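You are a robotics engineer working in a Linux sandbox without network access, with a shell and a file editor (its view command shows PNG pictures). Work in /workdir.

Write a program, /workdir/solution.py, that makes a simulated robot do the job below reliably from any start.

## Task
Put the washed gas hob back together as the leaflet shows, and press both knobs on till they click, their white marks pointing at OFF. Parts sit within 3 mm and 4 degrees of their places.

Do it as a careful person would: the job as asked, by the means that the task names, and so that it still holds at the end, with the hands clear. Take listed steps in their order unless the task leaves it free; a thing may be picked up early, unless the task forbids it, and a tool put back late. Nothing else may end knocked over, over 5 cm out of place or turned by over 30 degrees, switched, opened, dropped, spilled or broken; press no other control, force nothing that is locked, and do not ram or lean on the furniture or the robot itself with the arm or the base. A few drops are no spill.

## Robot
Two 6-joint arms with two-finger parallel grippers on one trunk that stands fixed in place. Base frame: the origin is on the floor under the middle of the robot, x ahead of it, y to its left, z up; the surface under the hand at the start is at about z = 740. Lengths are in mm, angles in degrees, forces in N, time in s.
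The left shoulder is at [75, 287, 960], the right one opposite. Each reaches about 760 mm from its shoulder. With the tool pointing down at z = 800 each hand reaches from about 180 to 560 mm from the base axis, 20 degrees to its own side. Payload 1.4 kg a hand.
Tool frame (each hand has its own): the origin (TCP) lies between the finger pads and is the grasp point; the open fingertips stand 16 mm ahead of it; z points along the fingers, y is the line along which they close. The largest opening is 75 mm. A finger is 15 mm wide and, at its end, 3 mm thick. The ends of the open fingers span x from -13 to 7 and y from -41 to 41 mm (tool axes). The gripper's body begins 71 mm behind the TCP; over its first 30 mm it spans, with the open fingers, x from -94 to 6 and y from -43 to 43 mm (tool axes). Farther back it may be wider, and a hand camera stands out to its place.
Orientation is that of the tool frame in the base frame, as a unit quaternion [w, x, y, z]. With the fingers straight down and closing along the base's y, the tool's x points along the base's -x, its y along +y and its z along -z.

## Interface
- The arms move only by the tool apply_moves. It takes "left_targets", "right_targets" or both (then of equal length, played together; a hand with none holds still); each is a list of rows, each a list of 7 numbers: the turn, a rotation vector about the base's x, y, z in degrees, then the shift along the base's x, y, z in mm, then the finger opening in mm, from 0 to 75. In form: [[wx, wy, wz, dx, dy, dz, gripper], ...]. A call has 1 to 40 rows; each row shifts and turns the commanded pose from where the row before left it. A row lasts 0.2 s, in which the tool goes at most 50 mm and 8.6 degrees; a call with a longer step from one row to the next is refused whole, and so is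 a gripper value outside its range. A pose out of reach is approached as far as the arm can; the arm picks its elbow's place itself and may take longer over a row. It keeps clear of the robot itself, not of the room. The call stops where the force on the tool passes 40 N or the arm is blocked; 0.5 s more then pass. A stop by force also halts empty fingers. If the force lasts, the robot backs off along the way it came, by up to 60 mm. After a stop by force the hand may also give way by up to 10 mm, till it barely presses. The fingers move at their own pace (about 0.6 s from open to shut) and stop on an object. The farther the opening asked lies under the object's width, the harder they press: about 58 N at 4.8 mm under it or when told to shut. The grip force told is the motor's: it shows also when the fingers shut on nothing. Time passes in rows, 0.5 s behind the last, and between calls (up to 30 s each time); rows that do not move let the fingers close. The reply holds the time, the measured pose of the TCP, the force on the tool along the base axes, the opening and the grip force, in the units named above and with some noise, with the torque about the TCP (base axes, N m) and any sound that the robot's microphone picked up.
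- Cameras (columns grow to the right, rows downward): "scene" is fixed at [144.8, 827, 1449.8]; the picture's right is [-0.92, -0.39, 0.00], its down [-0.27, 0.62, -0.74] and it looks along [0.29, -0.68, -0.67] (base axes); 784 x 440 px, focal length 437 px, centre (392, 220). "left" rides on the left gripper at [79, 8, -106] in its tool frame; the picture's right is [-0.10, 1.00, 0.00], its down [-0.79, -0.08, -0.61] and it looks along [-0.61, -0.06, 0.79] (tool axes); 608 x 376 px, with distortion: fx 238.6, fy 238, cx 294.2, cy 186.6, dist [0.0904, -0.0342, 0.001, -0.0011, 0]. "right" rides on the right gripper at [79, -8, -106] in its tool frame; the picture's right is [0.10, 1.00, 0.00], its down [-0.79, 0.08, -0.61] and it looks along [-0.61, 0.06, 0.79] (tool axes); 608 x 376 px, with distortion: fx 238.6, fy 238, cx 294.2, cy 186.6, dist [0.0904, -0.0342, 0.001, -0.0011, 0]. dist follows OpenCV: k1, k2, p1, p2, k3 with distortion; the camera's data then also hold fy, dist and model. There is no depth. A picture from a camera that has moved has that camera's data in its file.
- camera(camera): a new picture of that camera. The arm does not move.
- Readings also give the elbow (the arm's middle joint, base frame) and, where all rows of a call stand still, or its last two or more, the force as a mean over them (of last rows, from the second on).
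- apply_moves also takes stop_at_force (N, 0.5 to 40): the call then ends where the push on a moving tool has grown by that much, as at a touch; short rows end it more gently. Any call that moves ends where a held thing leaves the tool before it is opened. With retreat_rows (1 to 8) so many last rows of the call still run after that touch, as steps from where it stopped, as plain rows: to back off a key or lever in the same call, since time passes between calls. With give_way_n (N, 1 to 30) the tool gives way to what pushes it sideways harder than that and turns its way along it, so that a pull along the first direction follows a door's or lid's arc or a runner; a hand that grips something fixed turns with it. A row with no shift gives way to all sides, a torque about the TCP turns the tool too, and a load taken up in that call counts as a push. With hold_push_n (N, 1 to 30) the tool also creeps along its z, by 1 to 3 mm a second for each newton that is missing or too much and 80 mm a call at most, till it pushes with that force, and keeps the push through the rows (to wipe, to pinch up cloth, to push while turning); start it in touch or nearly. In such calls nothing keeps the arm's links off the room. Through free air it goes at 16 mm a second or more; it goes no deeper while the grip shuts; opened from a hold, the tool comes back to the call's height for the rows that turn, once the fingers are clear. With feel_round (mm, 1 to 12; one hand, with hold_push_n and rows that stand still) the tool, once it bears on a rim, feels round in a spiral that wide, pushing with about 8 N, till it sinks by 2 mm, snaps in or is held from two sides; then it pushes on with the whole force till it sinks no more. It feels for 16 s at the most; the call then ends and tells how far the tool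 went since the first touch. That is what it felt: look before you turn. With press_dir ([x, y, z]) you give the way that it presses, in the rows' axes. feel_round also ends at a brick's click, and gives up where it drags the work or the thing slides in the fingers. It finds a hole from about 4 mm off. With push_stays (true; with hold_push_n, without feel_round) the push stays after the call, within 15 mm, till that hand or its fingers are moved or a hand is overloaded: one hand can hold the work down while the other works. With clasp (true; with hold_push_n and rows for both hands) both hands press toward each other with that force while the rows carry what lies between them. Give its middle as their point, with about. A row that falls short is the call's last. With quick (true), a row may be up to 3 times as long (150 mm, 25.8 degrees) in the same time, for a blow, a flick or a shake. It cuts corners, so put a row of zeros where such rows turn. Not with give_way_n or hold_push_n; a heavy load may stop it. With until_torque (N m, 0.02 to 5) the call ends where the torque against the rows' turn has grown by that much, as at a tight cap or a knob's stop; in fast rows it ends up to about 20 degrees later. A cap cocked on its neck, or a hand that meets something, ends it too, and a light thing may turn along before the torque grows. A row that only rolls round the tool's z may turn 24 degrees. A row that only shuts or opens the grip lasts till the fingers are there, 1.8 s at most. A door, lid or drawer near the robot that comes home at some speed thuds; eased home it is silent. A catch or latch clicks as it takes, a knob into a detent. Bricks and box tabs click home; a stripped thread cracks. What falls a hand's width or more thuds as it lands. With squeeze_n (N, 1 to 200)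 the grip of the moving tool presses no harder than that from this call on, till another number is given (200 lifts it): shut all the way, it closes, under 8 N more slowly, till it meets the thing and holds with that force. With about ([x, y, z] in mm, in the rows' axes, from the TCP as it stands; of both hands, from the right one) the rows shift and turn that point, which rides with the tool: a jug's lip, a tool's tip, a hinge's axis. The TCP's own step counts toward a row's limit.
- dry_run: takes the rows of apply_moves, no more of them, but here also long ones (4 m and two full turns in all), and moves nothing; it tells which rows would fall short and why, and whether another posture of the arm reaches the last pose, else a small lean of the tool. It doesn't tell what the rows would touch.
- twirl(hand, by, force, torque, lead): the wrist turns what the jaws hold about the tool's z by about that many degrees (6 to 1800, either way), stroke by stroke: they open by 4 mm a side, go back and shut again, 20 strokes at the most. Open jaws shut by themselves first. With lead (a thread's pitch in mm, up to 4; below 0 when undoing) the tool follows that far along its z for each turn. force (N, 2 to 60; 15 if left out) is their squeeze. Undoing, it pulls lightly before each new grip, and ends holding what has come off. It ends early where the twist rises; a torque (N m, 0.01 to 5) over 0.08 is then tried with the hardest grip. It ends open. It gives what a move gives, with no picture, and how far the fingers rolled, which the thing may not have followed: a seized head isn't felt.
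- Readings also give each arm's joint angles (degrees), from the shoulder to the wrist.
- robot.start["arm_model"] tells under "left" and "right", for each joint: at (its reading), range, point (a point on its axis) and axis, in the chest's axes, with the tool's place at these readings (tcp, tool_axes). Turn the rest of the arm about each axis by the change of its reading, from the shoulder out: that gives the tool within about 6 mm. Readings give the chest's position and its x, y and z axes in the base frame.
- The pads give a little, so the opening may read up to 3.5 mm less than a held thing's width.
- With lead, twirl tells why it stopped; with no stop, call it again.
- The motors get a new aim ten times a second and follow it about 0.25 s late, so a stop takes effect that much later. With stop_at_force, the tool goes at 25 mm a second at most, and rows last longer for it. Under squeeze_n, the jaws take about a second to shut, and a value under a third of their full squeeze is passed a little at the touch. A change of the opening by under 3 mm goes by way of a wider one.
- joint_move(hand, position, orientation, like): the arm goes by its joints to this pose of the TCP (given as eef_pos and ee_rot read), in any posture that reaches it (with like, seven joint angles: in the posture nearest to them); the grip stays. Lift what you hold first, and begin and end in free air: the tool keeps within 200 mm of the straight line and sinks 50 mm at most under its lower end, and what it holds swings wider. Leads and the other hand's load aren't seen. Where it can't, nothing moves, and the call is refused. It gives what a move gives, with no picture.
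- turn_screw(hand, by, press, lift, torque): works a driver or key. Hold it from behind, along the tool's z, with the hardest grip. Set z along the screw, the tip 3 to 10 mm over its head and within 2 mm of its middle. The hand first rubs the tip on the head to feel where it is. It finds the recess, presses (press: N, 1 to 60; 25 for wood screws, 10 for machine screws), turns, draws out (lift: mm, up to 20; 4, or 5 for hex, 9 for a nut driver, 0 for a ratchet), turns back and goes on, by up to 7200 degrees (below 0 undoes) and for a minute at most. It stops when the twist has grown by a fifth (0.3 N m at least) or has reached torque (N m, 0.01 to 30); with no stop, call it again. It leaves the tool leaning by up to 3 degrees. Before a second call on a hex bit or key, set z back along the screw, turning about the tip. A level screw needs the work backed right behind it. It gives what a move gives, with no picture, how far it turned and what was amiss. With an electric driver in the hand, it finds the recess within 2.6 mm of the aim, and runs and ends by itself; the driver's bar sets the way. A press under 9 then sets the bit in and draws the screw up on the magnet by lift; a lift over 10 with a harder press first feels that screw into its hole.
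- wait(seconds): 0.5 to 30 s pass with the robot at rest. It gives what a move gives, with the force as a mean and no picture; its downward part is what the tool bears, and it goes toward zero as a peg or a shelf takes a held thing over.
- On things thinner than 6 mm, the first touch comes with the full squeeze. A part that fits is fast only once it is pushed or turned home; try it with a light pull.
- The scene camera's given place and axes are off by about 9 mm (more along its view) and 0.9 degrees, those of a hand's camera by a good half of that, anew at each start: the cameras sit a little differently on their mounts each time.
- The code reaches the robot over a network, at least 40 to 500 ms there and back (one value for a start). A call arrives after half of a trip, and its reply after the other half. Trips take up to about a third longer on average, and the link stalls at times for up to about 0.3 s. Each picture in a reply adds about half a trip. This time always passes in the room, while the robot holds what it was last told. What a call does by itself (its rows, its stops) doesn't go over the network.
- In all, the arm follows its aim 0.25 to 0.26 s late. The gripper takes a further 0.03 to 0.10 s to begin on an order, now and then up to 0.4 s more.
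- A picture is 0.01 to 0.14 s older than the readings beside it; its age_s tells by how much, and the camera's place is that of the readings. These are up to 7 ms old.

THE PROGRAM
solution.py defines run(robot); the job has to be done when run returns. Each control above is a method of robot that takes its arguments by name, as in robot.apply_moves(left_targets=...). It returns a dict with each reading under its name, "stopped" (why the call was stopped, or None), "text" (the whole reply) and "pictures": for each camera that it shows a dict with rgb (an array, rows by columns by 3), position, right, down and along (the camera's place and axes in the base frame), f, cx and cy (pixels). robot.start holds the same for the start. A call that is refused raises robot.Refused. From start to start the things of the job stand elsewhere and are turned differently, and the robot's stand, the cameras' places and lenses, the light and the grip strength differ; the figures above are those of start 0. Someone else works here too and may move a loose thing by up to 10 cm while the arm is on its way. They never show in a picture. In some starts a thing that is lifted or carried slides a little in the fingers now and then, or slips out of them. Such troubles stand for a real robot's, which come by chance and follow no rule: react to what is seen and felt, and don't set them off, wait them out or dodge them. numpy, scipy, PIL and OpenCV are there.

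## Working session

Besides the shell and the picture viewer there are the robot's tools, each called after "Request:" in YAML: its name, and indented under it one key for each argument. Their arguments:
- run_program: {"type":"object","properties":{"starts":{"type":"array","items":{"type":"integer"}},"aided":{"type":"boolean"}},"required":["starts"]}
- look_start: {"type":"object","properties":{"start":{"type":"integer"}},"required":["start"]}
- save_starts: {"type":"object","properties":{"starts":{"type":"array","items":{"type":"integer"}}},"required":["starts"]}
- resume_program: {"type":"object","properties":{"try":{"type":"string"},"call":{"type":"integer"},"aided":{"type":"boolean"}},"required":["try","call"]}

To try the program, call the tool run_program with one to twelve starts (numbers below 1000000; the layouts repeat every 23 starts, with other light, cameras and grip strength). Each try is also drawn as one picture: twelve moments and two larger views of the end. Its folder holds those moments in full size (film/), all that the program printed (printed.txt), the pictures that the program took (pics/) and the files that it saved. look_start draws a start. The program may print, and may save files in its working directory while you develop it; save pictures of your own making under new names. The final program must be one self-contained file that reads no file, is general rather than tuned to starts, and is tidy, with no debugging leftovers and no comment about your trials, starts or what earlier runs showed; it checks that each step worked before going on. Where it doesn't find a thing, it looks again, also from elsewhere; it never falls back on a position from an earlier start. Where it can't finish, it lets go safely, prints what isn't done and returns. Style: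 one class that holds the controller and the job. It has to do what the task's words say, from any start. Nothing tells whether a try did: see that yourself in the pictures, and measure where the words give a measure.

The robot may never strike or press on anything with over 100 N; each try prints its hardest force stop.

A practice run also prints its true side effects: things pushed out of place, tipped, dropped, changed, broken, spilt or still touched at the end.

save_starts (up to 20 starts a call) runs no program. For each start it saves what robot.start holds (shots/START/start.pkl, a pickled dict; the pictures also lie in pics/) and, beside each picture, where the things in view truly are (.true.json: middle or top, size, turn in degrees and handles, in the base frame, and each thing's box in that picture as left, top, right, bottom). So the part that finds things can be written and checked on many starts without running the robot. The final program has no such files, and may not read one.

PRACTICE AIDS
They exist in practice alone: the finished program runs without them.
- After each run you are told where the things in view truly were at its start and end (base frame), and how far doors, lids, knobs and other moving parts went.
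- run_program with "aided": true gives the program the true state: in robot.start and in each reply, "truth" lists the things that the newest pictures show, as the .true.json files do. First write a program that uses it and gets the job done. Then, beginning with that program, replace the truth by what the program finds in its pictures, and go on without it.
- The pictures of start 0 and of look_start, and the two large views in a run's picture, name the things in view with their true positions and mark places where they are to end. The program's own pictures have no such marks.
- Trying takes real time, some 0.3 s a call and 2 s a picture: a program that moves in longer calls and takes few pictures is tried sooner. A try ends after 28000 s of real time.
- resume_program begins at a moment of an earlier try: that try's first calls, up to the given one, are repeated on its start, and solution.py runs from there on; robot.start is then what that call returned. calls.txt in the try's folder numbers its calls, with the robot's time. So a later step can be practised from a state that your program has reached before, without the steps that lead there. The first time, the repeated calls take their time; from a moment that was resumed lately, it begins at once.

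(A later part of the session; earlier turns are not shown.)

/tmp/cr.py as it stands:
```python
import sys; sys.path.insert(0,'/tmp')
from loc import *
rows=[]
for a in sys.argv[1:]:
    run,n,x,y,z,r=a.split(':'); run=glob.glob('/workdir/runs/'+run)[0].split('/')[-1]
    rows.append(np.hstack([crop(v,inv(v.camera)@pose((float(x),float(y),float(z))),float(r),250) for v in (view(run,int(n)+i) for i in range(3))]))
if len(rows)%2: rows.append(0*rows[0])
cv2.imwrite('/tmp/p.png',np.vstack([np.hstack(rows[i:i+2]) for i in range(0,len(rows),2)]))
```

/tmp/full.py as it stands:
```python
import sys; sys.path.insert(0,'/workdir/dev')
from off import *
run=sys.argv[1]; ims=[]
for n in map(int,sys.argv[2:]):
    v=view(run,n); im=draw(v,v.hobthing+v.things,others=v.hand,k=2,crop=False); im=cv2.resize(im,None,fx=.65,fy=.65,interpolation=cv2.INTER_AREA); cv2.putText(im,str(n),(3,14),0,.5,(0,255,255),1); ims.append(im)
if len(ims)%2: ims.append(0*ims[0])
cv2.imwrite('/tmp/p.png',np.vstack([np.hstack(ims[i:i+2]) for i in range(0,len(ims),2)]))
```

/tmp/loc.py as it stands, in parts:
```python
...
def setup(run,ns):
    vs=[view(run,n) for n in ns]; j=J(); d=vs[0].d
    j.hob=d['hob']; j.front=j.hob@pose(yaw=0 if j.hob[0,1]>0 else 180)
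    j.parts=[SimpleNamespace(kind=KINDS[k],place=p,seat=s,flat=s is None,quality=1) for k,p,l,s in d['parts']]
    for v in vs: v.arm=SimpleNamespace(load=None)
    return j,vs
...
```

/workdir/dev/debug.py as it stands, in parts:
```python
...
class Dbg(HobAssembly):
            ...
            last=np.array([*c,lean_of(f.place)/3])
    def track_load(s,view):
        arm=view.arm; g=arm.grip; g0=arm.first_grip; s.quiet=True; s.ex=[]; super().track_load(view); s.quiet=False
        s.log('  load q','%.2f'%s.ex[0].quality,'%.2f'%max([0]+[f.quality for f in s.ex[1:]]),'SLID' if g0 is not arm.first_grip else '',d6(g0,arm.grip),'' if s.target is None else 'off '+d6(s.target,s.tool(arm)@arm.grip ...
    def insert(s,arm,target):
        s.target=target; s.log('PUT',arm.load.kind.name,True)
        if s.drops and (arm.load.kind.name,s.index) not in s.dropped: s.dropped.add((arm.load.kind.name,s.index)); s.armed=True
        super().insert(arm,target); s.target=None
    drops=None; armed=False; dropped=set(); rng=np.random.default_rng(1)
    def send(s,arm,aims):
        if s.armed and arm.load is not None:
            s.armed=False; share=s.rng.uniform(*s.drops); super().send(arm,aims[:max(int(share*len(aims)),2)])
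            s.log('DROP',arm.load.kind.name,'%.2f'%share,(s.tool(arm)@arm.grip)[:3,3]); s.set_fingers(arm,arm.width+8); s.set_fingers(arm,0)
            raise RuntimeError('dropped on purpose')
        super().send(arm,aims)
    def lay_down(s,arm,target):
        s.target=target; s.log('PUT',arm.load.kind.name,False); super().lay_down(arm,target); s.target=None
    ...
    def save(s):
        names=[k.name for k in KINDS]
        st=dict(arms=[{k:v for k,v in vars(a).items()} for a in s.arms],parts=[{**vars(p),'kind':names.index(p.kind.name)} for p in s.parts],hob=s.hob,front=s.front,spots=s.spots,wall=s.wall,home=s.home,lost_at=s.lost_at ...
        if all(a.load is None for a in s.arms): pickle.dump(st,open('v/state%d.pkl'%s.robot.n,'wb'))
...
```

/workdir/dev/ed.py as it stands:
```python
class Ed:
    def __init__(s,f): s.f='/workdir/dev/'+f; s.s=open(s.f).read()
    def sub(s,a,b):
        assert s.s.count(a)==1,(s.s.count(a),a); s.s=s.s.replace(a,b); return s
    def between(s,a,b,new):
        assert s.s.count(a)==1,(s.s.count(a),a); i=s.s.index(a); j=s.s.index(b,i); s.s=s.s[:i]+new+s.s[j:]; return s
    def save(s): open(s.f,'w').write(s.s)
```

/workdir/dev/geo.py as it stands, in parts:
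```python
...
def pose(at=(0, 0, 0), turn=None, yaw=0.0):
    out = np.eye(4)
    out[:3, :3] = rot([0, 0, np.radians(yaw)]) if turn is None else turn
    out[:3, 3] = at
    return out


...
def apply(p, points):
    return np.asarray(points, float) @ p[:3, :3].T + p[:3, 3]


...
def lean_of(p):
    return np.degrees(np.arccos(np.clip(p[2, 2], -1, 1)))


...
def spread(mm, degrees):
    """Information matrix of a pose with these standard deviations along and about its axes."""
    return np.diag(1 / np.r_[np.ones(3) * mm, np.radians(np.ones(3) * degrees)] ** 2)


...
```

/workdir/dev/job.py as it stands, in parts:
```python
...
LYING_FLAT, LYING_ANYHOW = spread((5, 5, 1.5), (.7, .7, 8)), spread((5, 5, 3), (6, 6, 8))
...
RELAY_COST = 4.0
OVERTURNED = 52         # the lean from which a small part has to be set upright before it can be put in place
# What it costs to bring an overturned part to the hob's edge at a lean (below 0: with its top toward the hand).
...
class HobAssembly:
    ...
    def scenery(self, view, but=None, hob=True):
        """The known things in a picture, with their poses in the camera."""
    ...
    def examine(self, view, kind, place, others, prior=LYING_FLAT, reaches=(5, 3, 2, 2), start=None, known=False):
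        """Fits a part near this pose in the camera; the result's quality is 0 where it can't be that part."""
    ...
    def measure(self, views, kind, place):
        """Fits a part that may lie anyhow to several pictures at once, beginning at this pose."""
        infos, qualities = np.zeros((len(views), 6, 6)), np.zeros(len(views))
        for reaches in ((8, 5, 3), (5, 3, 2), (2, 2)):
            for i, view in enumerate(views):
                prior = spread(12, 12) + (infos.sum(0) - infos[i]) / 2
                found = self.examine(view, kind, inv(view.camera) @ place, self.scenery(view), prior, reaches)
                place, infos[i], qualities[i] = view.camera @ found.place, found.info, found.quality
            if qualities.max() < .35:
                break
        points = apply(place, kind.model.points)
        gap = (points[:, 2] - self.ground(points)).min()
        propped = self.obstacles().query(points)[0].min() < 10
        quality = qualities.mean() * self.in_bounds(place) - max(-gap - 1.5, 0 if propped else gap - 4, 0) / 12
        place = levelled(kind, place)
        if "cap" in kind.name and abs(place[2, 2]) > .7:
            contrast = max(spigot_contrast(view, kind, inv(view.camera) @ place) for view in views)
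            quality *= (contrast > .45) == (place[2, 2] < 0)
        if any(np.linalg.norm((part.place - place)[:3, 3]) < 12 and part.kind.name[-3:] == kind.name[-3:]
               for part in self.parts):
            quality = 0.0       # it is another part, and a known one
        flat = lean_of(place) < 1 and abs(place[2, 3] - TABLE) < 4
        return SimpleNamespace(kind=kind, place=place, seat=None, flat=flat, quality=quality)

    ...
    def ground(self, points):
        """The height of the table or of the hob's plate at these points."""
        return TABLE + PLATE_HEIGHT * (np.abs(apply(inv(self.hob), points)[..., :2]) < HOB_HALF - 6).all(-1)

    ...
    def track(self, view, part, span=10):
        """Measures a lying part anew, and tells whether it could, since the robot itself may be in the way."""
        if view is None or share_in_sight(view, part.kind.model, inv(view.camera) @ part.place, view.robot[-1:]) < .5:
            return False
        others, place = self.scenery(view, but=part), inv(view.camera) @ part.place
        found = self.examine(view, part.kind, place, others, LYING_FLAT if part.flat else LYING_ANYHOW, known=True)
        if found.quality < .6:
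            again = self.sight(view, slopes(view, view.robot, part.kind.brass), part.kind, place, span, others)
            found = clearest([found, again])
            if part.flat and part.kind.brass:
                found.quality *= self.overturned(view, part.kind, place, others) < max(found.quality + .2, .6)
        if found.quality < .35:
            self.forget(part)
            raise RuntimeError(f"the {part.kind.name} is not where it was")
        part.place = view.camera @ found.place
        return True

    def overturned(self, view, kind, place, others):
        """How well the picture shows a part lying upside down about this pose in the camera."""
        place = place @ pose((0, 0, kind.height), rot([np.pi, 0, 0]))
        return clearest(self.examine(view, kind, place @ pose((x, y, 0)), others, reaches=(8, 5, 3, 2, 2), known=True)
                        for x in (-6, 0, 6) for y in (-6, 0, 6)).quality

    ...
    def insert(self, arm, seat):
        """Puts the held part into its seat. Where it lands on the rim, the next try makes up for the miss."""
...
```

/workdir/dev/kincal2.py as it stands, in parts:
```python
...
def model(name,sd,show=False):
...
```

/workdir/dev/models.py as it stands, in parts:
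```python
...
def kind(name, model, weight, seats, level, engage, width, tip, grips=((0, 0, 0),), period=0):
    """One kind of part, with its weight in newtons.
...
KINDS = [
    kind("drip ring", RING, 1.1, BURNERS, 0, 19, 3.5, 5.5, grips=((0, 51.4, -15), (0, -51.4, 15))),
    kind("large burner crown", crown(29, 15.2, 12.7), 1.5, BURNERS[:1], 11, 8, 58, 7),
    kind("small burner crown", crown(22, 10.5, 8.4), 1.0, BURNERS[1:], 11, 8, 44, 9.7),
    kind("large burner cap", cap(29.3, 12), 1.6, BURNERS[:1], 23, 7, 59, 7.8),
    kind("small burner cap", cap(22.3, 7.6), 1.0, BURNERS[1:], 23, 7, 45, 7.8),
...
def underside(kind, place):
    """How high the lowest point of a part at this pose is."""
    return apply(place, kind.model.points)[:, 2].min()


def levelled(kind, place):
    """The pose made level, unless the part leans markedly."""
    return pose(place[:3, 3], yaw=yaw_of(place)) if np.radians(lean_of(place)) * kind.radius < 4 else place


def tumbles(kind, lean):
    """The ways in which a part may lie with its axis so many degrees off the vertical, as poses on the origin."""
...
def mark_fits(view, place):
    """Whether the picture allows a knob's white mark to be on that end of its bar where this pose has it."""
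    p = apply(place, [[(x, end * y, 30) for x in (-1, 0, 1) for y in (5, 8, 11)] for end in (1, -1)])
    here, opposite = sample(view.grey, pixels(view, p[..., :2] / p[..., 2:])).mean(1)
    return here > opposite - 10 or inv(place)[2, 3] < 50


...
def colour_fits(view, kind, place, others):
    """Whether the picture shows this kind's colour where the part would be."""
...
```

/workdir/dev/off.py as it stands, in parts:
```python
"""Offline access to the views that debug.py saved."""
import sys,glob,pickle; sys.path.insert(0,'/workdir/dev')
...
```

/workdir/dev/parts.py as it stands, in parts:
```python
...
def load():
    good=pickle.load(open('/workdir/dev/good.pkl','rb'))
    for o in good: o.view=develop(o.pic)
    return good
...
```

View /tmp/p.png

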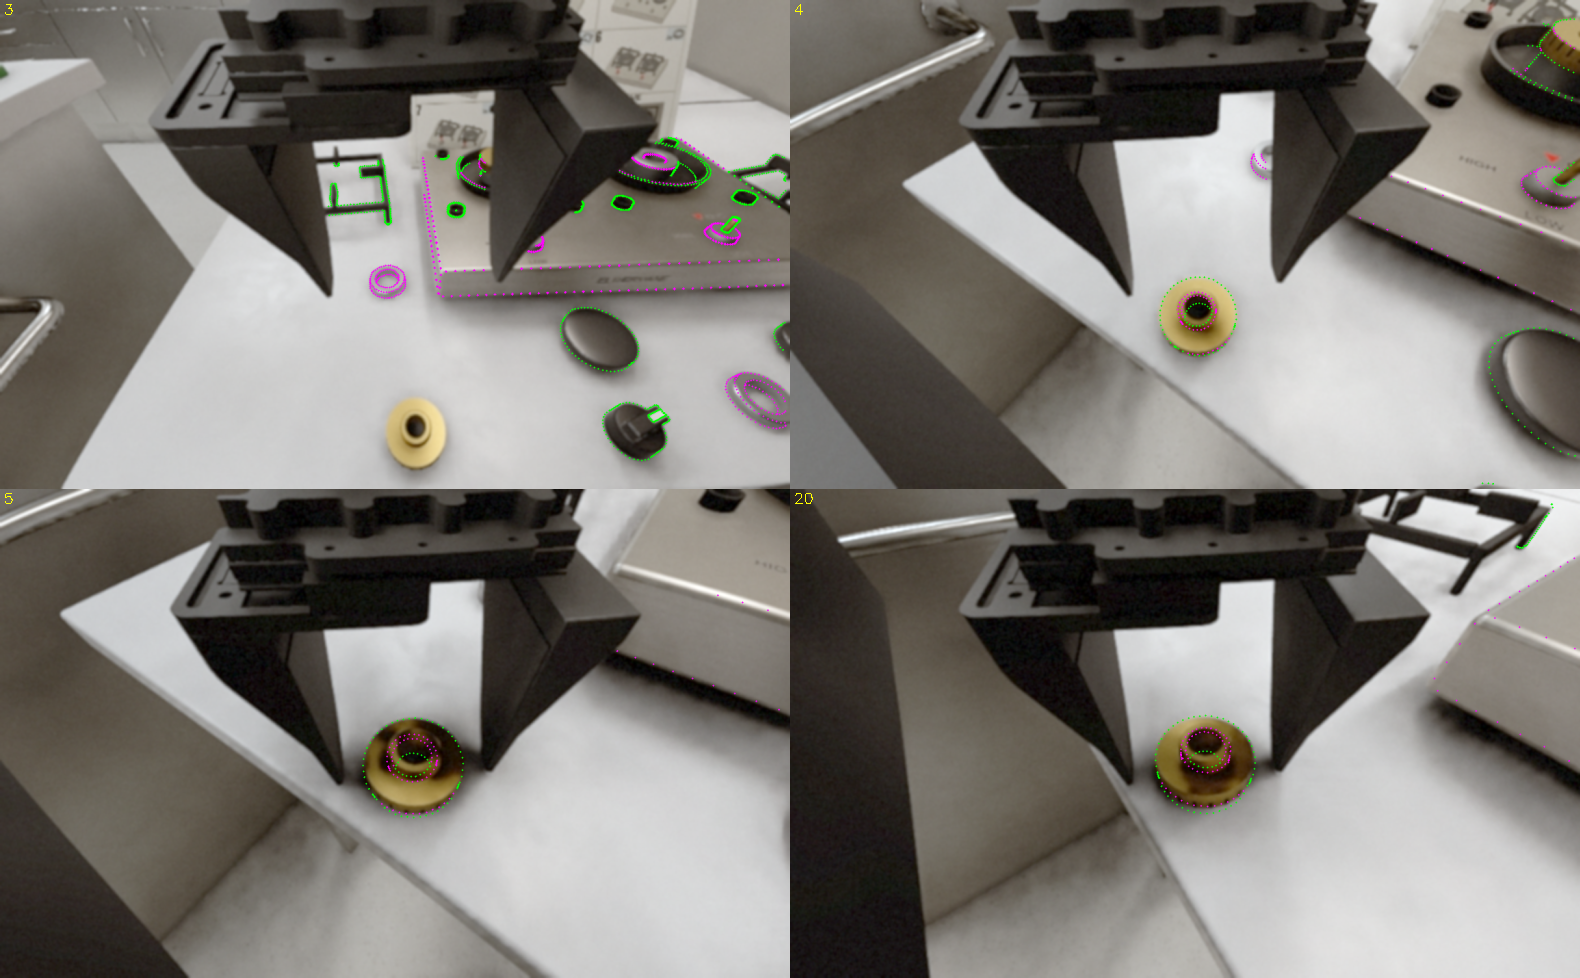

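```bash
cd /workdir/dev && PYTHONPATH=. python3 - <<'E'
from ed import Ed
e=Ed('job.py')
e.sub('''        place = levelled(kind, place)
        if "cap"''','''        place = levelled(kind, place)
        if place[2, 2] < -.96 and gap < 8:      # upside down, it lies level on its broad top
            place = pose((*place[:2, 3], self.ground(place[:3, 3]) + kind.height), UPSIDE_DOWN)
        if "cap"''')
e.sub('''        found = self.examine(view, part.kind, place, others, LYING_FLAT if part.flat else LYING_ANYHOW, known=True)
''','''        prior = LYING_FLAT if part.flat or part.place[2, 2] < -.99 else LYING_ANYHOW
        found = self.examine(view, part.kind, place, others, prior, known=True)
''')
e.sub('''kind.height), rot([np.pi, 0, 0]))''','''kind.height), UPSIDE_DOWN)''')
e.sub('''OVERTURNED = 52 ''','''UPSIDE_DOWN = np.diag([1.0, -1, -1])
OVERTURNED = 52 ''')
e.save()
e=Ed('debug.py')
e.sub('''if s.drops and (arm.load''','''if s.drops and [k.name for k in KINDS].index(arm.load.kind.name)>=s.first and (arm.load''')
e.sub('''    drops=None; armed''','''    first=0; drops=None; armed''')
e.save()
E
cd /workdir && cat > solution.py <<'E'
import sys,os
sys.path.insert(0,'/workdir/dev')
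import debug
def run(robot):
    n=int(os.getcwd().split('start')[-1].split('_')[0])
    debug.Dbg.first=(3,5,6,7)[n%4]
    debug.run(robot,drops=(.15,1))
E
```

```text
(no output)
```

Request:
run_program:
  starts: [336,337,338,339,340,341,342,343]
  aided: true

```text
start 336: the program ran to its end; ended at 1596 s after 601 calls; force stops 0; side effects: none; picture: runs/053_start336/film.png
truly, at the start (base frame, mm): gas hob middle [597.0, 34.0, 776.0], turned -88.0 degrees; drip ring middle [474.0, 450.0, 748.0], turned 144.0 degrees; large burner crown middle [383.0, -226.0, 749.0], turned -94.0 degrees; large burner cap middle [418.0, 120.0, 748.0], turned 175.0 degrees; pan support middle [645.0, 365.0, 765.0], turned 176.0 degrees; knob bezel middle [336.0, 24.0, 744.0], turned 126.0 degrees; drip ring middle [418.0, -360.0, 748.0], turned 13.0 degrees; small burner crown middle [409.0, 281.0, 749.0], turned -123.0 degrees; small burner cap middle [416.0, -133.0, 748.0], turned -51.0 degrees; pan support middle [595.0, -316.0, 765.0], turned 115.0 degrees; knob bezel middle [345.0, -43.0, 744.0], turned -11.0 degrees; hob knob middle [417.0, -9.0, 755.0], turned -110.0 degrees; hob knob middle [458.0, -243.0, 755.0], turned -168.0 degrees
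truly, at the end (base frame, mm): gas hob middle [597.0, 34.0, 776.0], turned -88.0 degrees; drip ring middle [629.0, 128.0, 798.0], turned 96.0 degrees; large burner crown middle [628.0, 128.0, 811.0], turned -51.0 degrees; large burner cap middle [628.0, 129.0, 822.0], turned 168.0 degrees; pan support middle [628.0, 128.0, 815.0], turned -178.0 degrees; knob bezel middle [507.0, 124.0, 794.0], turned -150.0 degrees; drip ring middle [636.0, -57.0, 798.0], turned 68.0 degrees; small burner crown middle [635.0, -58.0, 811.0], turned -159.0 degrees; small burner cap middle [635.0, -58.0, 822.0], turned -99.0 degrees; pan support middle [635.0, -57.0, 815.0], turned 92.0 degrees; knob bezel middle [513.0, -62.0, 794.0], turned 44.0 degrees; hob knob middle [506.0, 124.0, 814.0], turned -88.0 degrees; hob knob middle [513.0, -62.0, 814.0], turned -88.0 degrees

start 337: the program ran to its end; ended at 1097 s after 371 calls; force stops 0; side effects: none; picture: runs/053_start337/film.png
truly, at the start (base frame, mm): gas hob middle [545.0, 49.0, 776.0], turned -89.0 degrees; drip ring middle [412.0, 484.0, 748.0], turned 108.0 degrees; large burner crown middle [359.0, -142.0, 749.0], turned -110.0 degrees; large burner cap middle [371.0, 356.0, 748.0], turned 165.0 degrees; pan support middle [600.0, 424.0, 765.0], turned 6.0 degrees; knob bezel middle [265.0, 127.0, 744.0], turned -120.0 degrees; drip ring middle [362.0, -369.0, 748.0], turned -155.0 degrees; small burner crown middle [373.0, 230.0, 749.0], turned -13.0 degrees; small burner cap middle [308.0, 12.0, 748.0], turned -1.0 degrees; pan support middle [602.0, -282.0, 765.0], turned 130.0 degrees; knob bezel middle [300.0, 249.0, 744.0], turned -154.0 degrees; hob knob middle [329.0, 109.0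, 755.0], turned 170.0 degrees; hob knob middle [429.0, -227.0, 755.0], turned -107.0 degrees
truly, at the end (base frame, mm): gas hob middle [545.0, 49.0, 776.0], turned -89.0 degrees; drip ring middle [580.0, 142.0, 798.0], turned 66.0 degrees; large burner crown middle [579.0, 142.0, 811.0], turned -83.0 degrees; large burner cap middle [579.0, 142.0, 822.0], turned 99.0 degrees; pan support middle [579.0, 142.0, 815.0], turned 1.0 degrees; drip ring middle [582.0, -44.0, 798.0], turned -91.0 degrees; small burner crown middle [581.0, -43.0, 811.0], turned -23.0 degrees; small burner cap middle [581.0, -44.0, 822.0], turned -41.0 degrees; pan support middle [581.0, -43.0, 815.0], turned 91.0 degrees; hob knob middle [429.0, -227.0, 755.0], turned -107.0 degrees

start 338: the program ran to its end; ended at 1577 s after 528 calls; force stops 0; side effects: gh knob large on the floor; picture: runs/053_start338/film.png
truly, at the start (base frame, mm): gas hob middle [588.0, -21.0, 776.0], turned -90.0 degrees; drip ring middle [418.0, 360.0, 748.0], turned 128.0 degrees; large burner crown middle [378.0, -281.0, 749.0], turned -75.0 degrees; large burner cap middle [484.0, 222.0, 748.0], turned -5.0 degrees; pan support middle [719.0, 273.0, 765.0], turned -79.0 degrees; knob bezel middle [375.0, 59.0, 744.0], turned 58.0 degrees; drip ring middle [419.0, -414.0, 748.0], turned -42.0 degrees; small burner crown middle [368.0, 152.0, 749.0], turned -23.0 degrees; small burner cap middle [382.0, -199.0, 748.0], turned -158.0 degrees; pan support middle [591.0, -377.0, 765.0], turned -91.0 degrees; knob bezel middle [370.0, -116.0, 744.0], turned -67.0 degrees; hob knob middle [362.0, -23.0, 755.0], turned -69.0 degrees; hob knob middle [461.0, -268.0, 755.0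], turned 154.0 degrees; colander middle [280.0, 780.0, 953.0], turned 110.0 degrees; potato middle [580.0, 740.0, 937.0], turned 90.0 degrees
truly, at the end (base frame, mm): gas hob middle [588.0, -21.0, 776.0], turned -90.0 degrees; drip ring middle [622.0, 71.0, 798.0], turned 109.0 degrees; large burner crown middle [622.0, 72.0, 811.0], turned -35.0 degrees; large burner cap middle [623.0, 71.0, 822.0], turned 25.0 degrees; pan support middle [622.0, 71.0, 815.0], turned -90.0 degrees; knob bezel middle [499.0, 71.0, 794.0], turned 39.0 degrees; drip ring middle [623.0, -115.0, 798.0], turned 7.0 degrees; small burner crown middle [622.0, -114.0, 811.0], turned -23.0 degrees; small burner cap middle [622.0, -114.0, 822.0], turned -158.0 degrees; pan support middle [622.0, -114.0, 815.0], turned -90.0 degrees; knob bezel middle [499.0, -114.0, 794.0], turned -136.0 degrees; hob knob middle [461.0, -268.0, 755.0], turned 154.0 degrees; colander middle [280.0, 780.0, 953.0], turned 110.0 degrees

start 339: the program ran to its end; ended at 1558 s after 496 calls; force stops 0; side effects: none; picture: runs/053_start339/film.png
truly, at the start (base frame, mm): gas hob middle [418.0, 102.0, 776.0], turned -84.0 degrees; drip ring middle [282.0, 421.0, 748.0], turned -98.0 degrees; large burner crown middle [227.0, -213.0, 749.0], turned -91.0 degrees; large burner cap middle [203.0, 219.0, 748.0], turned 8.0 degrees; pan support middle [479.0, 424.0, 765.0], turned 54.0 degrees; knob bezel middle [232.0, 148.0, 744.0], turned -90.0 degrees; drip ring middle [221.0, -347.0, 748.0], turned 159.0 degrees; small burner crown middle [212.0, 315.0, 749.0], turned 89.0 degrees; small burner cap middle [312.0, -217.0, 748.0], turned -81.0 degrees; pan support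 middle [545.0, -281.0, 765.0], turned 100.0 degrees; knob bezel middle [222.0, 90.0, 744.0], turned -1.0 degrees; hob knob middle [219.0, 18.0, 755.0], turned -73.0 degrees; hob knob middle [381.0, -262.0, 755.0], turned -137.0 degrees; leaflet middle [683.0, 48.0, 873.0], turned -92.0 degrees
truly, at the end (base frame, mm): gas hob middle [418.0, 102.0, 776.0], turned -84.0 degrees; drip ring middle [443.0, 197.0, 798.0], turned -163.0 degrees; large burner cap middle [441.0, 197.0, 822.0], turned 54.0 degrees; pan support middle [443.0, 198.0, 815.0], turned 6.0 degrees; knob bezel middle [321.0, 186.0, 794.0], turned -144.0 degrees; drip ring middle [462.0, 13.0, 798.0], turned -92.0 degrees; small burner crown middle [461.0, 12.0, 811.0], turned 114.0 degrees; small burner cap middle [461.0, 13.0, 822.0], turned -75.0 degrees; pan support middle [462.0, 13.0, 815.0], turned 96.0 degrees; knob bezel middle [340.0, -1.0, 794.0], turned 54.0 degrees; hob knob middle [321.0, 185.0, 814.0], turned -84.0 degrees; hob knob middle [335.0, -387.0, 756.0], turned -91.0 degrees; leaflet middle [683.0, 48.0, 873.0], turned -92.0 degrees; leaflet middle [941.0, 45.0, 873.0], turned 90.0 degrees

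start 340: the program ran to its end; ended at 1172 s after 339 calls; force stops 0; side effects: none; picture: runs/053_start340/film.png
truly, at the start (base frame, mm): gas hob middle [573.0, 0.0, 776.0], turned -84.0 degrees; drip ring middle [441.0, 419.0, 748.0], turned 17.0 degrees; large burner crown middle [376.0, -257.0, 749.0], turned 132.0 degrees; large burner cap middle [373.0, 202.0, 748.0], turned 92.0 degrees; pan support middle [670.0, 364.0, 765.0], turned 122.0 degrees; knob bezel middle [365.0, 83.0, 744.0], turned -101.0 degrees; drip ring middle [499.0, -409.0, 748.0], turned 147.0 degrees; small burner crown middle [502.0, 306.0, 749.0], turned 176.0 degrees; small burner cap middle [358.0, -152.0, 748.0], turned -77.0 degrees; pan support middle [761.0, -346.0, 765.0], turned 62.0 degrees; knob bezel middle [363.0, -85.0, 744.0], turned -94.0 degrees; hob knob middle [384.0, 4.0, 755.0], turned -47.0 degrees; hob knob middle [552.0, -285.0, 755.0], turned -81.0 degrees; colander middle [280.0, 830.0, 953.0], turned 110.0 degrees; pot of basil middle [40.0, 770.0, 1000.0], turned 90.0 degrees
truly, at the end (base frame, mm): gas hob middle [573.0, 0.0, 776.0], turned -84.0 degrees; drip ring middle [596.0, 95.0, 798.0], turned -7.0 degrees; large burner crown middle [598.0, 96.0, 811.0], turned 168.0 degrees; large burner cap middle [549.0, 77.0, 815.0], turned 135.0 degrees; pan support middle [670.0, 364.0, 765.0], turned 122.0 degrees; knob bezel middle [365.0, 83.0, 744.0], turned -101.0 degrees; drip ring middle [616.0, -90.0, 798.0], turned -164.0 degrees; small burner crown middle [617.0, -90.0, 811.0], turned 123.0 degrees; small burner cap middle [358.0, -152.0, 748.0], turned -77.0 degrees; pan support middle [761.0, -346.0,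 765.0], turned 62.0 degrees; knob bezel middle [363.0, -85.0, 744.0], turned -94.0 degrees; hob knob middle [384.0, 4.0, 755.0], turned -47.0 degrees; pot of basil middle [40.0, 770.0, 1000.0], turned 90.0 degrees

start 341: the program ran to its end; ended at 1150 s after 485 calls; force stops 0; side effects: none; picture: runs/053_start341/film.png
truly, at the start (base frame, mm): gas hob middle [508.0, 70.0, 776.0], turned -90.0 degrees; drip ring middle [364.0, 459.0, 748.0], turned 101.0 degrees; large burner crown middle [316.0, -248.0, 749.0], turned -175.0 degrees; large burner cap middle [336.0, 237.0, 748.0], turned 0.0 degrees; pan support middle [626.0, 377.0, 765.0], turned -159.0 degrees; knob bezel middle [318.0, 108.0, 744.0], turned 4.0 degrees; drip ring middle [378.0, -352.0, 748.0], turned -178.0 degrees; small burner crown middle [448.0, 334.0, 749.0], turned -23.0 degrees; small burner cap middle [338.0, -124.0, 748.0], turned -99.0 degrees; pan support middle [562.0, -253.0, 765.0], turned -148.0 degrees; knob bezel middle [294.0, -51.0, 744.0], turned 39.0 degrees; hob knob middle [335.0, 46.0, 755.0], turned 93.0 degrees; hob knob middle [415.0, -231.0, 755.0], turned -41.0 degrees
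truly, at the end (base frame, mm): gas hob middle [508.0, 70.0, 776.0], turned -90.0 degrees; drip ring middle [543.0, 162.0, 798.0], turned 67.0 degrees; large burner crown middle [542.0, 163.0, 811.0], turned -116.0 degrees; large burner cap middle [542.0, 163.0, 822.0], turned -1.0 degrees; pan support middle [543.0, 163.0, 815.0], turned 180.0 degrees; knob bezel middle [420.0, 163.0, 794.0], turned 3.0 degrees; drip ring middle [543.0, -22.0, 798.0], turned -126.0 degrees; small burner crown middle [543.0, -23.0, 811.0], turned -54.0 degrees; small burner cap middle [543.0, -23.0, 822.0], turned -101.0 degrees; pan support middle [543.0, -23.0, 815.0], turned -180.0 degrees; knob bezel middle [420.0, -23.0, 794.0], turned 39.0 degrees; hob knob middle [420.0, 163.0, 814.0], turned -90.0 degrees; hob knob middle [420.0, -23.0, 814.0], turned -91.0 degrees

start 342: the program ran to its end; ended at 1106 s after 359 calls; force stops 0; side effects: none; picture: runs/053_start342/film.png
truly, at the start (base frame, mm): gas hob middle [480.0, -3.0, 776.0], turned -88.0 degrees; drip ring middle [308.0, 403.0, 748.0], turned 21.0 degrees; large burner crown middle [287.0, -240.0, 749.0], turned -18.0 degrees; large burner cap middle [268.0, 140.0, 748.0], turned -2.0 degrees; pan support middle [566.0, 330.0, 765.0], turned -152.0 degrees; knob bezel middle [426.0, 265.0, 744.0], turned -3.0 degrees; drip ring middle [297.0, -428.0, 748.0], turned -176.0 degrees; small burner crown middle [332.0, 255.0, 749.0], turned -18.0 degrees; small burner cap middle [286.0, -134.0, 748.0], turned -26.0 degrees; pan support middle [635.0, -340.0, 765.0], turned 163.0 degrees; knob bezel middle [303.0, -55.0, 744.0], turned -179.0 degrees; hob knob middle [295.0, 29.0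, 755.0], turned -113.0 degrees; hob knob middle [424.0, -369.0, 755.0], turned -168.0 degrees
truly, at the end (base frame, mm): gas hob middle [480.0, -3.0, 776.0], turned -88.0 degrees; drip ring middle [513.0, 91.0, 798.0], turned -26.0 degrees; large burner cap middle [511.0, 92.0, 822.0], turned 41.0 degrees; pan support middle [512.0, 91.0, 815.0], turned -178.0 degrees; drip ring middle [519.0, -94.0, 798.0], turned -125.0 degrees; small burner crown middle [517.0, -95.0, 811.0], turned -65.0 degrees; small burner cap middle [517.0, -95.0, 822.0], turned -97.0 degrees; pan support middle [518.0, -94.0, 815.0], turned -178.0 degrees; knob bezel middle [396.0, -99.0, 794.0], turned 175.0 degrees; hob knob middle [424.0, -369.0, 755.0], turned -168.0 degrees

start 343: the program ran to its end; ended at 1165 s after 387 calls; force stops 0; side effects: none; picture: runs/053_start343/film.png
truly, at the start (base frame, mm): gas hob middle [658.0, 2.0, 776.0], turned -89.0 degrees; drip ring middle [432.0, 414.0, 748.0], turned -73.0 degrees; large burner crown middle [424.0, -235.0, 749.0], turned -92.0 degrees; large burner cap middle [449.0, 202.0, 748.0], turned -81.0 degrees; pan support middle [641.0, 328.0, 765.0], turned 61.0 degrees; knob bezel middle [430.0, 67.0, 744.0], turned -129.0 degrees; drip ring middle [541.0, -367.0, 748.0], turned -82.0 degrees; small burner crown middle [463.0, 293.0, 749.0], turned 97.0 degrees; small burner cap middle [489.0, -122.0, 748.0], turned -96.0 degrees; pan support middle [718.0, -318.0, 765.0], turned -21.0 degrees; knob bezel middle [402.0, -58.0, 744.0], turned 108.0 degrees; hob knob middle [467.0, -30.0, 755.0], turned -96.0 degrees; hob knob middle [579.0, -261.0, 755.0], turned -135.0 degrees
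truly, at the end (base frame, mm): gas hob middle [658.0, 2.0, 776.0], turned -89.0 degrees; drip ring middle [691.0, 96.0, 798.0], turned -129.0 degrees; large burner crown middle [691.0, 96.0, 811.0], turned -49.0 degrees; large burner cap middle [691.0, 96.0, 822.0], turned -87.0 degrees; pan support middle [691.0, 95.0, 815.0], turned 91.0 degrees; knob bezel middle [569.0, 94.0, 794.0], turned -116.0 degrees; drip ring middle [694.0, -89.0, 798.0], turned -39.0 degrees; small burner crown middle [694.0, -90.0, 811.0], turned 61.0 degrees; small burner cap middle [694.0, -90.0, 822.0], turned -94.0 degrees; pan support middle [694.0, -89.0, 815.0], turned 1.0 degrees; knob bezel middle [572.0, -92.0, 794.0], turned 92.0 degrees; hob knob middle [519.0, -74.0, 756.0], turned -170.0 degrees; hob knob middle [579.0, -261.0, 755.0], turned -135.0 degrees
```

```bash
cd /workdir; for r in 336 337 338 339 340 341 342 343; do echo == $r; grep -E "DROP|NEAR|CAND|RIGHTING|TROUBLE|SEATED.*False|END|Error" runs/053_start$r/log.txt | awk '/CAND/{c++; if(c>1)next} !/CAND/{c=0} {print}' | sed -E 's/^([0-9]+) [0-9]+ +/\1 /; s/ +/ /g; s/\.0\b//g' | cut -c1-135 | head -32; done
```

```text
== 336
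141 DROP large burner cap 0.96 [648.2 138.5 852. ]
143 TROUBLE dropped on purpose
151 NEAR large burner cap views 56 58 near [653.1 136.2 854. ] truth ([628, 129, 822], 0) cpu 15 found
151 CAND q 0.87 [646.6 142.8 821.4] lean 0 
161 DROP small burner cap 0.54 [541.6 -83.6 877.2]
163 TROUBLE dropped on purpose
171 NEAR small burner cap views 62 64 near [545.5 -83. 880.8] truth ([517, -93, 798], 0) cpu 15 found
171 CAND q 0.86 [540.6 -80.6 797.6] lean 0 
191 DRAW_NEAR
208 DROP pan support 0.70 [650.1 172.5 854.3]
210 TROUBLE dropped on purpose
218 NEAR pan support views 79 81 near [670.4 170.3 873.9] truth ([633, 188, 807], 23) cpu 99 found
218 CAND q 0.93 [650.3 202.2 807.5] lean 23 
256 DROP pan support 0.71 [661.1 -82.6 849.9]
258 TROUBLE dropped on purpose
266 NEAR pan support views 96 98 near [679.9 -76.5 869.2] truth ([636, -99, 817], 16) cpu 288 found
266 CAND q 0.86 [659.6 -84.2 817.3] lean 16 
299 DROP knob bezel 0.32 [358.3 40. 844.8]
301 TROUBLE dropped on purpose
309 NEAR knob bezel views 111 113 near [358.8 39.6 846.4] truth ([337, 30, 744], 0) cpu 14 found
309 CAND q 0.84 [357.1 39.2 746.1] lean 0 flat
341 DROP knob bezel 0.56 [462.2 -32.6 851.8]
343 TROUBLE dropped on purpose
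351 NEAR knob bezel views 126 128 near [462.4 -32.5 852.1] truth ([441, -41, 744], 0) cpu 15 found
351 CAND q 0.87 [463.3 -30.6 745.4] lean 0 flat
407 TROUBLE the knob bezel does not go down into its place
421 TROUBLE the knob bezel is not where it was
430 NEAR knob bezel views 159 161 near [458.3 -36.4 741.7] truth ([439, -49, 744], 0) cpu 13 found
430 CAND q 0.90 [461. -38.6 745.5] lean 0 flat
455 TROUBLE the hob knob lies elsewhere than planned
466 DROP hob knob 0.55 [487.7 62.5 844.4]
468 TROUBLE dropped on purpose
== 337
137 TROUBLE the large burner cap is not where it was
145 NEAR large burner cap views 55 57 near [386. 352.6 739.8] truth ([329, 412, 748], 0) cpu 16 found
145 CAND q 0.95 [344.4 408.4 748.1] lean 0 flat
200 DRAW_NEAR
211 DROP pan support 0.79 [594.6 139. 861.1]
213 TROUBLE dropped on purpose
221 NEAR pan support views 84 86 near [606.2 135.3 883.6] truth ([578, 142, 815], 0) cpu 112 found
221 CAND q 0.97 [593.1 138. 815.8] lean 0 
259 DROP pan support 0.74 [599.1 -58.8 860.4]
261 TROUBLE dropped on purpose
269 NEAR pan support views 101 103 near [614.2 -53.1 873.4] truth ([582, -58, 820], 3) cpu 100 found
269 CAND q 0.88 [595.8 -62.3 819.9] lean 3 
302 DROP knob bezel 0.61 [416.9 183.3 859.9]
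304 TROUBLE dropped on purpose
312 NEAR knob bezel views 116 118 near [417.4 182.9 860.1] truth ([265, 127, 744], 0) cpu 64 missing
312 CAND q 0.38 [479.7 182.5 812.2] lean 39 
366 TROUBLE a knob bezel is not to be found
370 END real 2381s cpu 542
== 338
122 TROUBLE the right arm was stopped: stopped in row 13 (right hand): the held thing left the tool; the commanded pose is now the meas
133 NEAR small burner crown views 49 51 near [406.6 142.8 850.5] truth ([375, 145, 749], 0) cpu 17 found
133 CAND q 0.89 [386.7 148.4 750.4] lean 0 flat
137 TROUBLE the small burner crown is not where it was
147 NEAR small burner crown views 53 55 near [386.7 148.4 740.9] truth ([417, 212, 749], 0) cpu 17 found
147 CAND q 0.89 [426.9 215.6 750.7] lean 0 flat
223 DRAW_NEAR
283 DROP knob bezel 0.73 [508.4 77.9 848.5]
285 TROUBLE dropped on purpose
293 NEAR knob bezel views 108 110 near [509. 77.6 849.4] truth ([495, 71, 799], 13) cpu 14 found
293 CAND q 0.93 [506.8 75.3 799.6] lean 12 
325 DROP knob bezel 0.19 [ 382.7 -113.8 814.7]
327 TROUBLE dropped on purpose
335 NEAR knob bezel views 123 125 near [ 383.5 -113.3 816.8] truth ([373, -114, 744], 0) cpu 14 found
335 CAND q 0.91 [ 385.7 -110.3 745.4] lean 0 flat
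371 DROP hob knob 0.79 [508.9 74.6 848.6]
373 TROUBLE dropped on purpose
381 NEAR hob knob views 140 142 near [509.5 73.5 849. ] truth ([461, -268, 755], 0) cpu 33 found
381 CAND q 0.60 [577.2 73.6 810. ] lean 153 
381 RIGHTING to lean 176
383 TROUBLE the hob knob lies elsewhere than planned
385 RIGHTING to lean 125
387 TROUBLE the hob knob is not where it was
395 NEAR hob knob views 145 147 near [582.6 89.2 823.2] truth ([461, -268, 755], 0) cpu 237 missing
395 CAND q 0.41 [695.8 95.9 833. ] lean 60 
451 TROUBLE the hob knob is not where it was
459 NEAR hob knob views 173 175 near [330.6 535.9 740.3] truth ([-396, 534, 16], 94) cpu 189 found
459 CAND q 0.21 [422.8 479.3 758.7] lean 156 
461 TROUBLE the hob knob is not where it was
469 NEAR hob knob views 177 179 near [424.1 541.7 740.6] truth ([461, -268, 755], 0) cpu 202 missing
469 CAND q 0.18 [485. 487.9 755. ] lean 180 
523 TROUBLE a hob knob is not to be found
== 339
90 TROUBLE the left arm was stopped: left hand out of reach, approached as far as the arm can
202 DRAW_NEAR
305 DROP hob knob 0.16 [201.7 20.9 816.5]
307 TROUBLE dropped on purpose
316 NEAR hob knob views 116 118 near [202.2 21. 817.4] truth ([185, 19, 755], 0) cpu 49 found
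316 CAND q 0.55 [165.3 17.5 755.3] lean 0 flat
380 DROP hob knob 0.45 [ 368. -205.2 861. ]
382 TROUBLE dropped on purpose
390 NEAR hob knob views 140 142 near [ 368.7 -205.1 860.9] truth ([335, -387, 756], 94) cpu 312 missing
390 CAND q 0.17 [470. -82.3 836.2] lean 26 
444 TROUBLE no grasp brings the hob knob to its place
453 NEAR hob knob views 167 169 near [ 649.5 -108.9 740.1] truth ([335, -387, 756], 94) cpu 183 found
453 CAND q 0.31 [ 622.9 -122.3 762.4] lean 144 
453 TROUBLE no grasp brings the hob knob to its place
461 NEAR hob knob views 170 172 near [639. -89.3 740.1] truth ([321, 185, 814], 0) cpu 180 found
461 CAND q 0.32 [ 631. -126.4 758.2] lean 144 
461 TROUBLE no grasp brings the hob knob to its place
469 NEAR hob knob views 173 175 near [641.1 -92.5 740.3] truth ([321, 185, 814], 0) cpu 196 found
469 CAND q 0.30 [ 625.8 -124.6 763.8] lean 138 
469 TROUBLE no grasp brings the hob knob to its place
477 NEAR hob knob views 176 178 near [640.8 -92.2 739.9] truth ([321, 185, 814], 0) cpu 171 found
477 CAND q 0.40 [624.1 -97.9 763.3] lean 135 
477 TROUBLE no grasp brings the hob knob to its place
485 NEAR hob knob views 179 181 near [640.6 -92.4 739.7] truth ([321, 185, 814], 0) cpu 149 found
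485 CAND q 0.29 [ 626. -123.9 762.1] lean 140 
485 TROUBLE no grasp brings the hob knob to its place
493 NEAR hob knob views 182 184 near [641.3 -91.9 739.8] truth ([321, 185, 814], 0) cpu 184 found
493 CAND q 0.30 [ 620.1 -100.5 763.6] lean 152 
493 TROUBLE no grasp brings the hob knob to its place
495 END real 4003s cpu 1636
== 340
34 TROUBLE the drip ring is not where it was
42 NEAR drip ring views 16 18 near [446.2 421.3 739.8] truth ([503, 412, 748], 0) cpu 15 found
42 CAND q 0.71 [509.2 414.3 748.2] lean 0 flat
188 DROP large burner cap 0.76 [588.3 106.9 867. ]
190 TROUBLE dropped on purpose
198 NEAR large burner cap views 76 78 near [591.8 106.1 870.4] truth ([549, 77, 815], 165) cpu 64 missing
198 CAND q 0.34 [564.7 133.3 808.6] lean 37 
240 NEAR large burner cap views 95 97 near [770.9 381.7 739.5] truth ([549, 77, 815], 165) cpu 75 missing
240 CAND q 0.00 [715. 360.6 773.2] lean 0 
265 NEAR large burner cap views 106 108 near [ 584.2 -108.5 791.7] truth ([549, 77, 815], 165) cpu 25 found
265 CAND q 0.46 [ 585.5 -101.7 803.7] lean 0 
267 TROUBLE the large burner cap is not where it was
275 NEAR large burner cap views 110 112 near [ 585.5 -101.7 796.3] truth ([549, 77, 815], 165) cpu 44 missing
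275 CAND q 0.39 [ 562.2 -117.1 820.4] lean 67 
298 NEAR large burner cap views 121 123 near [542.9 35.8 791.5] truth ([549, 77, 815], 165) cpu 44 missing
298 CAND q 0.34 [633.1 134.1 821.3] lean 28 
334 TROUBLE a large burner cap is not to be found
338 END real 3137s cpu 1023
== 341
34 TROUBLE the drip ring is not where it was
42 NEAR drip ring views 16 18 near [384.7 456.2 740.4] truth ([457, 482, 748], 0) cpu 14 found
42 CAND q 0.74 [478.4 478.1 748.9] lean 0 flat
187 DRAW_NEAR
202 DROP pan support 0.60 [588.8 211.5 933. ]
204 TROUBLE dropped on purpose
212 NEAR pan support views 81 83 near [603. 209.9 957.6] truth ([570, 256, 789], 22) cpu 100 found
212 CAND q 0.95 [588.3 250.4 789.6] lean 22 
262 DROP pan support 1.00 [560.4 -28.1 823.8]
264 TROUBLE dropped on purpose
272 NEAR pan support views 104 106 near [570.4 -23. 830.4] truth ([542, -24, 815], 0) cpu 94 found
272 CAND q 0.99 [557.4 -28.5 815.8] lean 0 
307 DROP knob bezel 0.21 [337.5 109.1 813.1]
309 TROUBLE dropped on purpose
317 NEAR knob bezel views 120 122 near [338.9 107.8 815.1] truth ([312, 117, 744], 0) cpu 22 found
317 CAND q 0.85 [328.6 114.8 745.7] lean 0 flat
349 DROP knob bezel 0.47 [337.3 -44.6 850.3]
351 TROUBLE dropped on purpose
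359 NEAR knob bezel views 135 137 near [337.7 -44.6 851. ] truth ([329, -37, 744], 0) cpu 22 found
359 CAND q 0.90 [344.1 -40.3 745.5] lean 0 flat
393 DROP hob knob 0.22 [351.2 54.4 846.4]
395 TROUBLE dropped on purpose
403 NEAR hob knob views 151 153 near [351.3 54.4 846.4] truth ([334, 56, 755], 0) cpu 67 found
403 CAND q 0.99 [350.2 53.4 756.1] lean 0 flat
447 DROP hob knob 0.97 [438.3 -26.9 839.3]
449 TROUBLE dropped on purpose
457 NEAR hob knob views 170 172 near [437.9 -27.5 838.3] truth ([420, -23, 815], 0) cpu 53 found
457 CAND q 0.94 [435.4 -27.2 815. ] lean 0 
484 END real 2265s cpu 492
== 342
161 TROUBLE the right arm was stopped: stopped in row 7 (right hand): the held thing left the tool; the commanded pose is now the measu
170 NEAR small burner cap views 63 65 near [ 288.7 -133.2 765.6] truth ([282, -133, 748], 0) cpu 16 found
170 CAND q 0.84 [ 283.6 -132. 747.6] lean 0 flat
188 DRAW_NEAR
250 DROP knob bezel 0.73 [391.3 97.4 859.7]
252 TROUBLE dropped on purpose
260 NEAR knob bezel views 96 98 near [391.5 97.2 859.9] truth ([389, 87, 794], 0) cpu 14 found
260 CAND q 0.94 [389.6 88.9 795.5] lean 0 
270 DROP knob bezel 0.78 [395.2 -98. 847.3]
272 TROUBLE dropped on purpose
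280 NEAR knob bezel views 102 104 near [395.6 -97.9 847.4] truth ([396, -99, 794], 0) cpu 14 found
280 CAND q 0.98 [397.4 -97. 795.5] lean 0 
290 DROP hob knob 0.96 [391.4 86.3 840.1]
292 TROUBLE dropped on purpose
300 NEAR hob knob views 108 110 near [391. 86.4 839.5] truth ([390, 38, 804], 130) cpu 207 missing
300 CAND q 0.37 [383.3 43.5 806.3] lean 90 
354 TROUBLE a hob knob is not to be found
358 END real 2236s cpu 484
== 343
193 DRAW_NEAR
325 DROP hob knob 0.59 [528.9 41.9 847.3]
327 TROUBLE dropped on purpose
335 NEAR hob knob views 129 131 near [529.4 41.1 846.6] truth ([519, -74, 756], 94) cpu 151 found
335 CAND q 0.93 [529.2 -60.8 755.9] lean 93 
335 TROUBLE no grasp brings the hob knob to its place
344 NEAR hob knob views 132 134 near [528.2 -45.9 756.8] truth ([519, -74, 756], 94) cpu 59 found
344 CAND q 0.62 [514.3 -61.8 758.8] lean 88 
344 TROUBLE no grasp brings the hob knob to its place
352 NEAR hob knob views 135 137 near [512.8 -76.7 758.2] truth ([519, -74, 756], 94) cpu 59 found
352 CAND q 0.60 [514. -62. 758.6] lean 88 
352 TROUBLE no grasp brings the hob knob to its place
360 NEAR hob knob views 138 140 near [511.9 -76.8 758.2] truth ([519, -74, 756], 94) cpu 60 found
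360 CAND q 0.55 [513.8 -61.9 758.2] lean 91 
360 TROUBLE no grasp brings the hob knob to its place
368 NEAR hob knob views 141 143 near [511.7 -76.7 758.5] truth ([519, -74, 756], 94) cpu 59 found
368 CAND q 0.61 [528. -58.1 761. ] lean 74 
368 TROUBLE no grasp brings the hob knob to its place
376 NEAR hob knob views 144 146 near [531.4 -72.1 756.8] truth ([519, -74, 756], 94) cpu 37 found
376 CAND q 0.59 [524.2 -61.8 758.3] lean 92 
376 TROUBLE no grasp brings the hob knob to its place
384 NEAR hob knob views 147 149 near [523.8 -76.8 758.8] truth ([519, -74, 756], 94) cpu 37 found
384 CAND q 0.60 [514. -61.9 757.9] lean 91 
384 TROUBLE no grasp brings the hob knob to its place
386 END real 2455s cpu 565
```

```bash
cd /workdir && python3 /tmp/cr.py 053*343:129:529:-61:756:90 053*342:108:390:40:804:70 053*340:76:553:80:815:70 053*339:140:350:-385:756:70 && cp /tmp/p.png /tmp/p1.png; python3 /tmp/full.py 053_start337 116 117 118 121; grep -A4 "DROP knob bezel" runs/053_start337/log.txt | cut -c1-120; python3 - <<'E'
import pickle,glob
s=set()
for f in sorted(glob.glob('/workdir/runs/053_start337/v/[0-9]*.pkl'))[112:]:
    for t in pickle.load(open(f,'rb'))['truth']:
        if t['name']=='knob bezel' and tuple(t['centre']) not in s: s.add(tuple(t['centre'])); print(f[-7:],t['centre'],t['tilt'])
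E
```

```text
302 786 DROP knob bezel 0.61 [416.9 183.3 859.9]
303 787   REPLY ['heard: thud']
303 787   fingers 45.6 45.5 moved [-0.  -0.3  0. ]
304 789   fingers 0 0.0 moved [ 0.5 -0.2  0.2]
304 789 TROUBLE dropped on purpose
113.pkl [265.0, 127.0, 744.0] 0
113.pkl [300.0, 249.0, 744.0] 0
115.pkl [298.0, 249.0, 768.0] 0
116.pkl [-110.0, 198.0, 50.0] 180
```

View /tmp/p1.png

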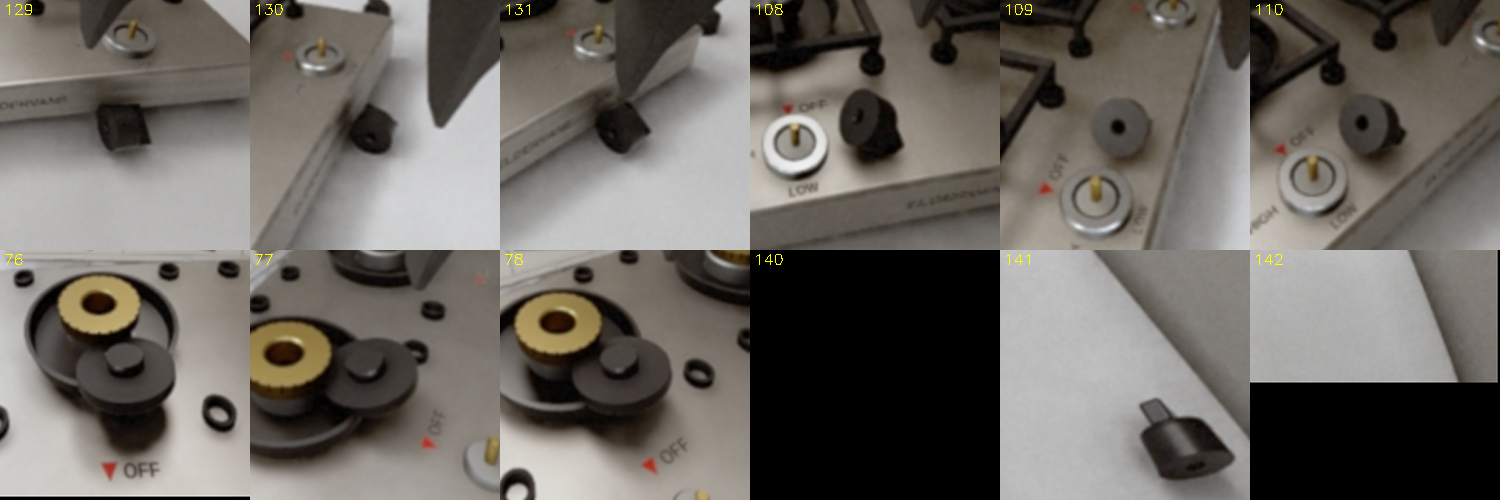

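```bash
cd /workdir && cat > /tmp/t3.py <<'E'
import sys; sys.path.insert(0,'/tmp')
from loc import *
cv2.setNumThreads(1)
for run,n,ki,c,leans in (('053_start342',108,7,(390,40,805),(113,135)),('053_start340',76,3,(555,82,815),(160,)),):
    j,vs=setup(run,[n,n+1,n+2]); k=KINDS[ki]; R=[]
    for lean in leans:
      for p in tumbles(k,lean):
        p=pose(np.array(c)-apply(p,k.model.centre))@p
        fs=[j.examine(v,k,inv(v.camera)@p,j.scenery(v),spread(8,12),(8,5,3,2),known=True) for v in vs[2:]]
        R.append((fs[0].quality,vs[2].camera@fs[0].place))
    for q,p in sorted(R,key=lambda r:-r[0])[:3]:
        g=j.measure(vs,k,p); p2=g.place
        print(run,'%.2f'%q,'lean %.0f'%lean_of(p),'-> q %.2f lean %.0f'%(g.quality,lean_of(p2)),apply(p2,k.model.centre),'under %.1f'%underside(k,p2))
        for v in vs:
            pl=inv(v.camera)@p; f=j.examine(v,k,pl,j.scenery(v),spread(3,3),(5,3,2),known=True); print('     %.2f n %d'%(f.quality,f.count),colour_fits(v,k,f.place,j.scenery(v)),k.model is KNOB and mark_fits(v,f.place))
E
python3 /tmp/t3.py
```

```text
053_start342 0.77 lean 129 -> q 0.52 lean 131 [390.92  39.84 804.39] under 790.9
     0.76 n 65 True True
     0.75 n 53 False True
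     0.79 n 63 True True
053_start342 0.76 lean 132 -> q 0.51 lean 131 [390.93  39.84 804.35] under 790.9
     0.76 n 69 True True
     0.68 n 46 False True
     0.76 n 65 True True
053_start342 0.76 lean 127 -> q 0.51 lean 131 [390.94  39.82 804.35] under 790.9
     0.79 n 65 True True
     0.75 n 54 False True
     0.77 n 64 True True
053_start340 0.63 lean 162 -> q 0.59 lean 164 [558.91  80.11 816.86] under 801.6
     0.53 n 31 True False
     0.62 n 27 True False
     0.62 n 30 True False
053_start340 0.47 lean 166 -> q 0.58 lean 164 [558.86  80.16 817.09] under 802.0
     0.48 n 25 True False
     0.54 n 23 True False
     0.55 n 26 True False
053_start340 0.44 lean 164 -> q 0.49 lean 164 [557.77  78.79 809.62] under 794.2
     0.24 n 17 True False
     0.50 n 23 True False
     0.48 n 23 True False
```

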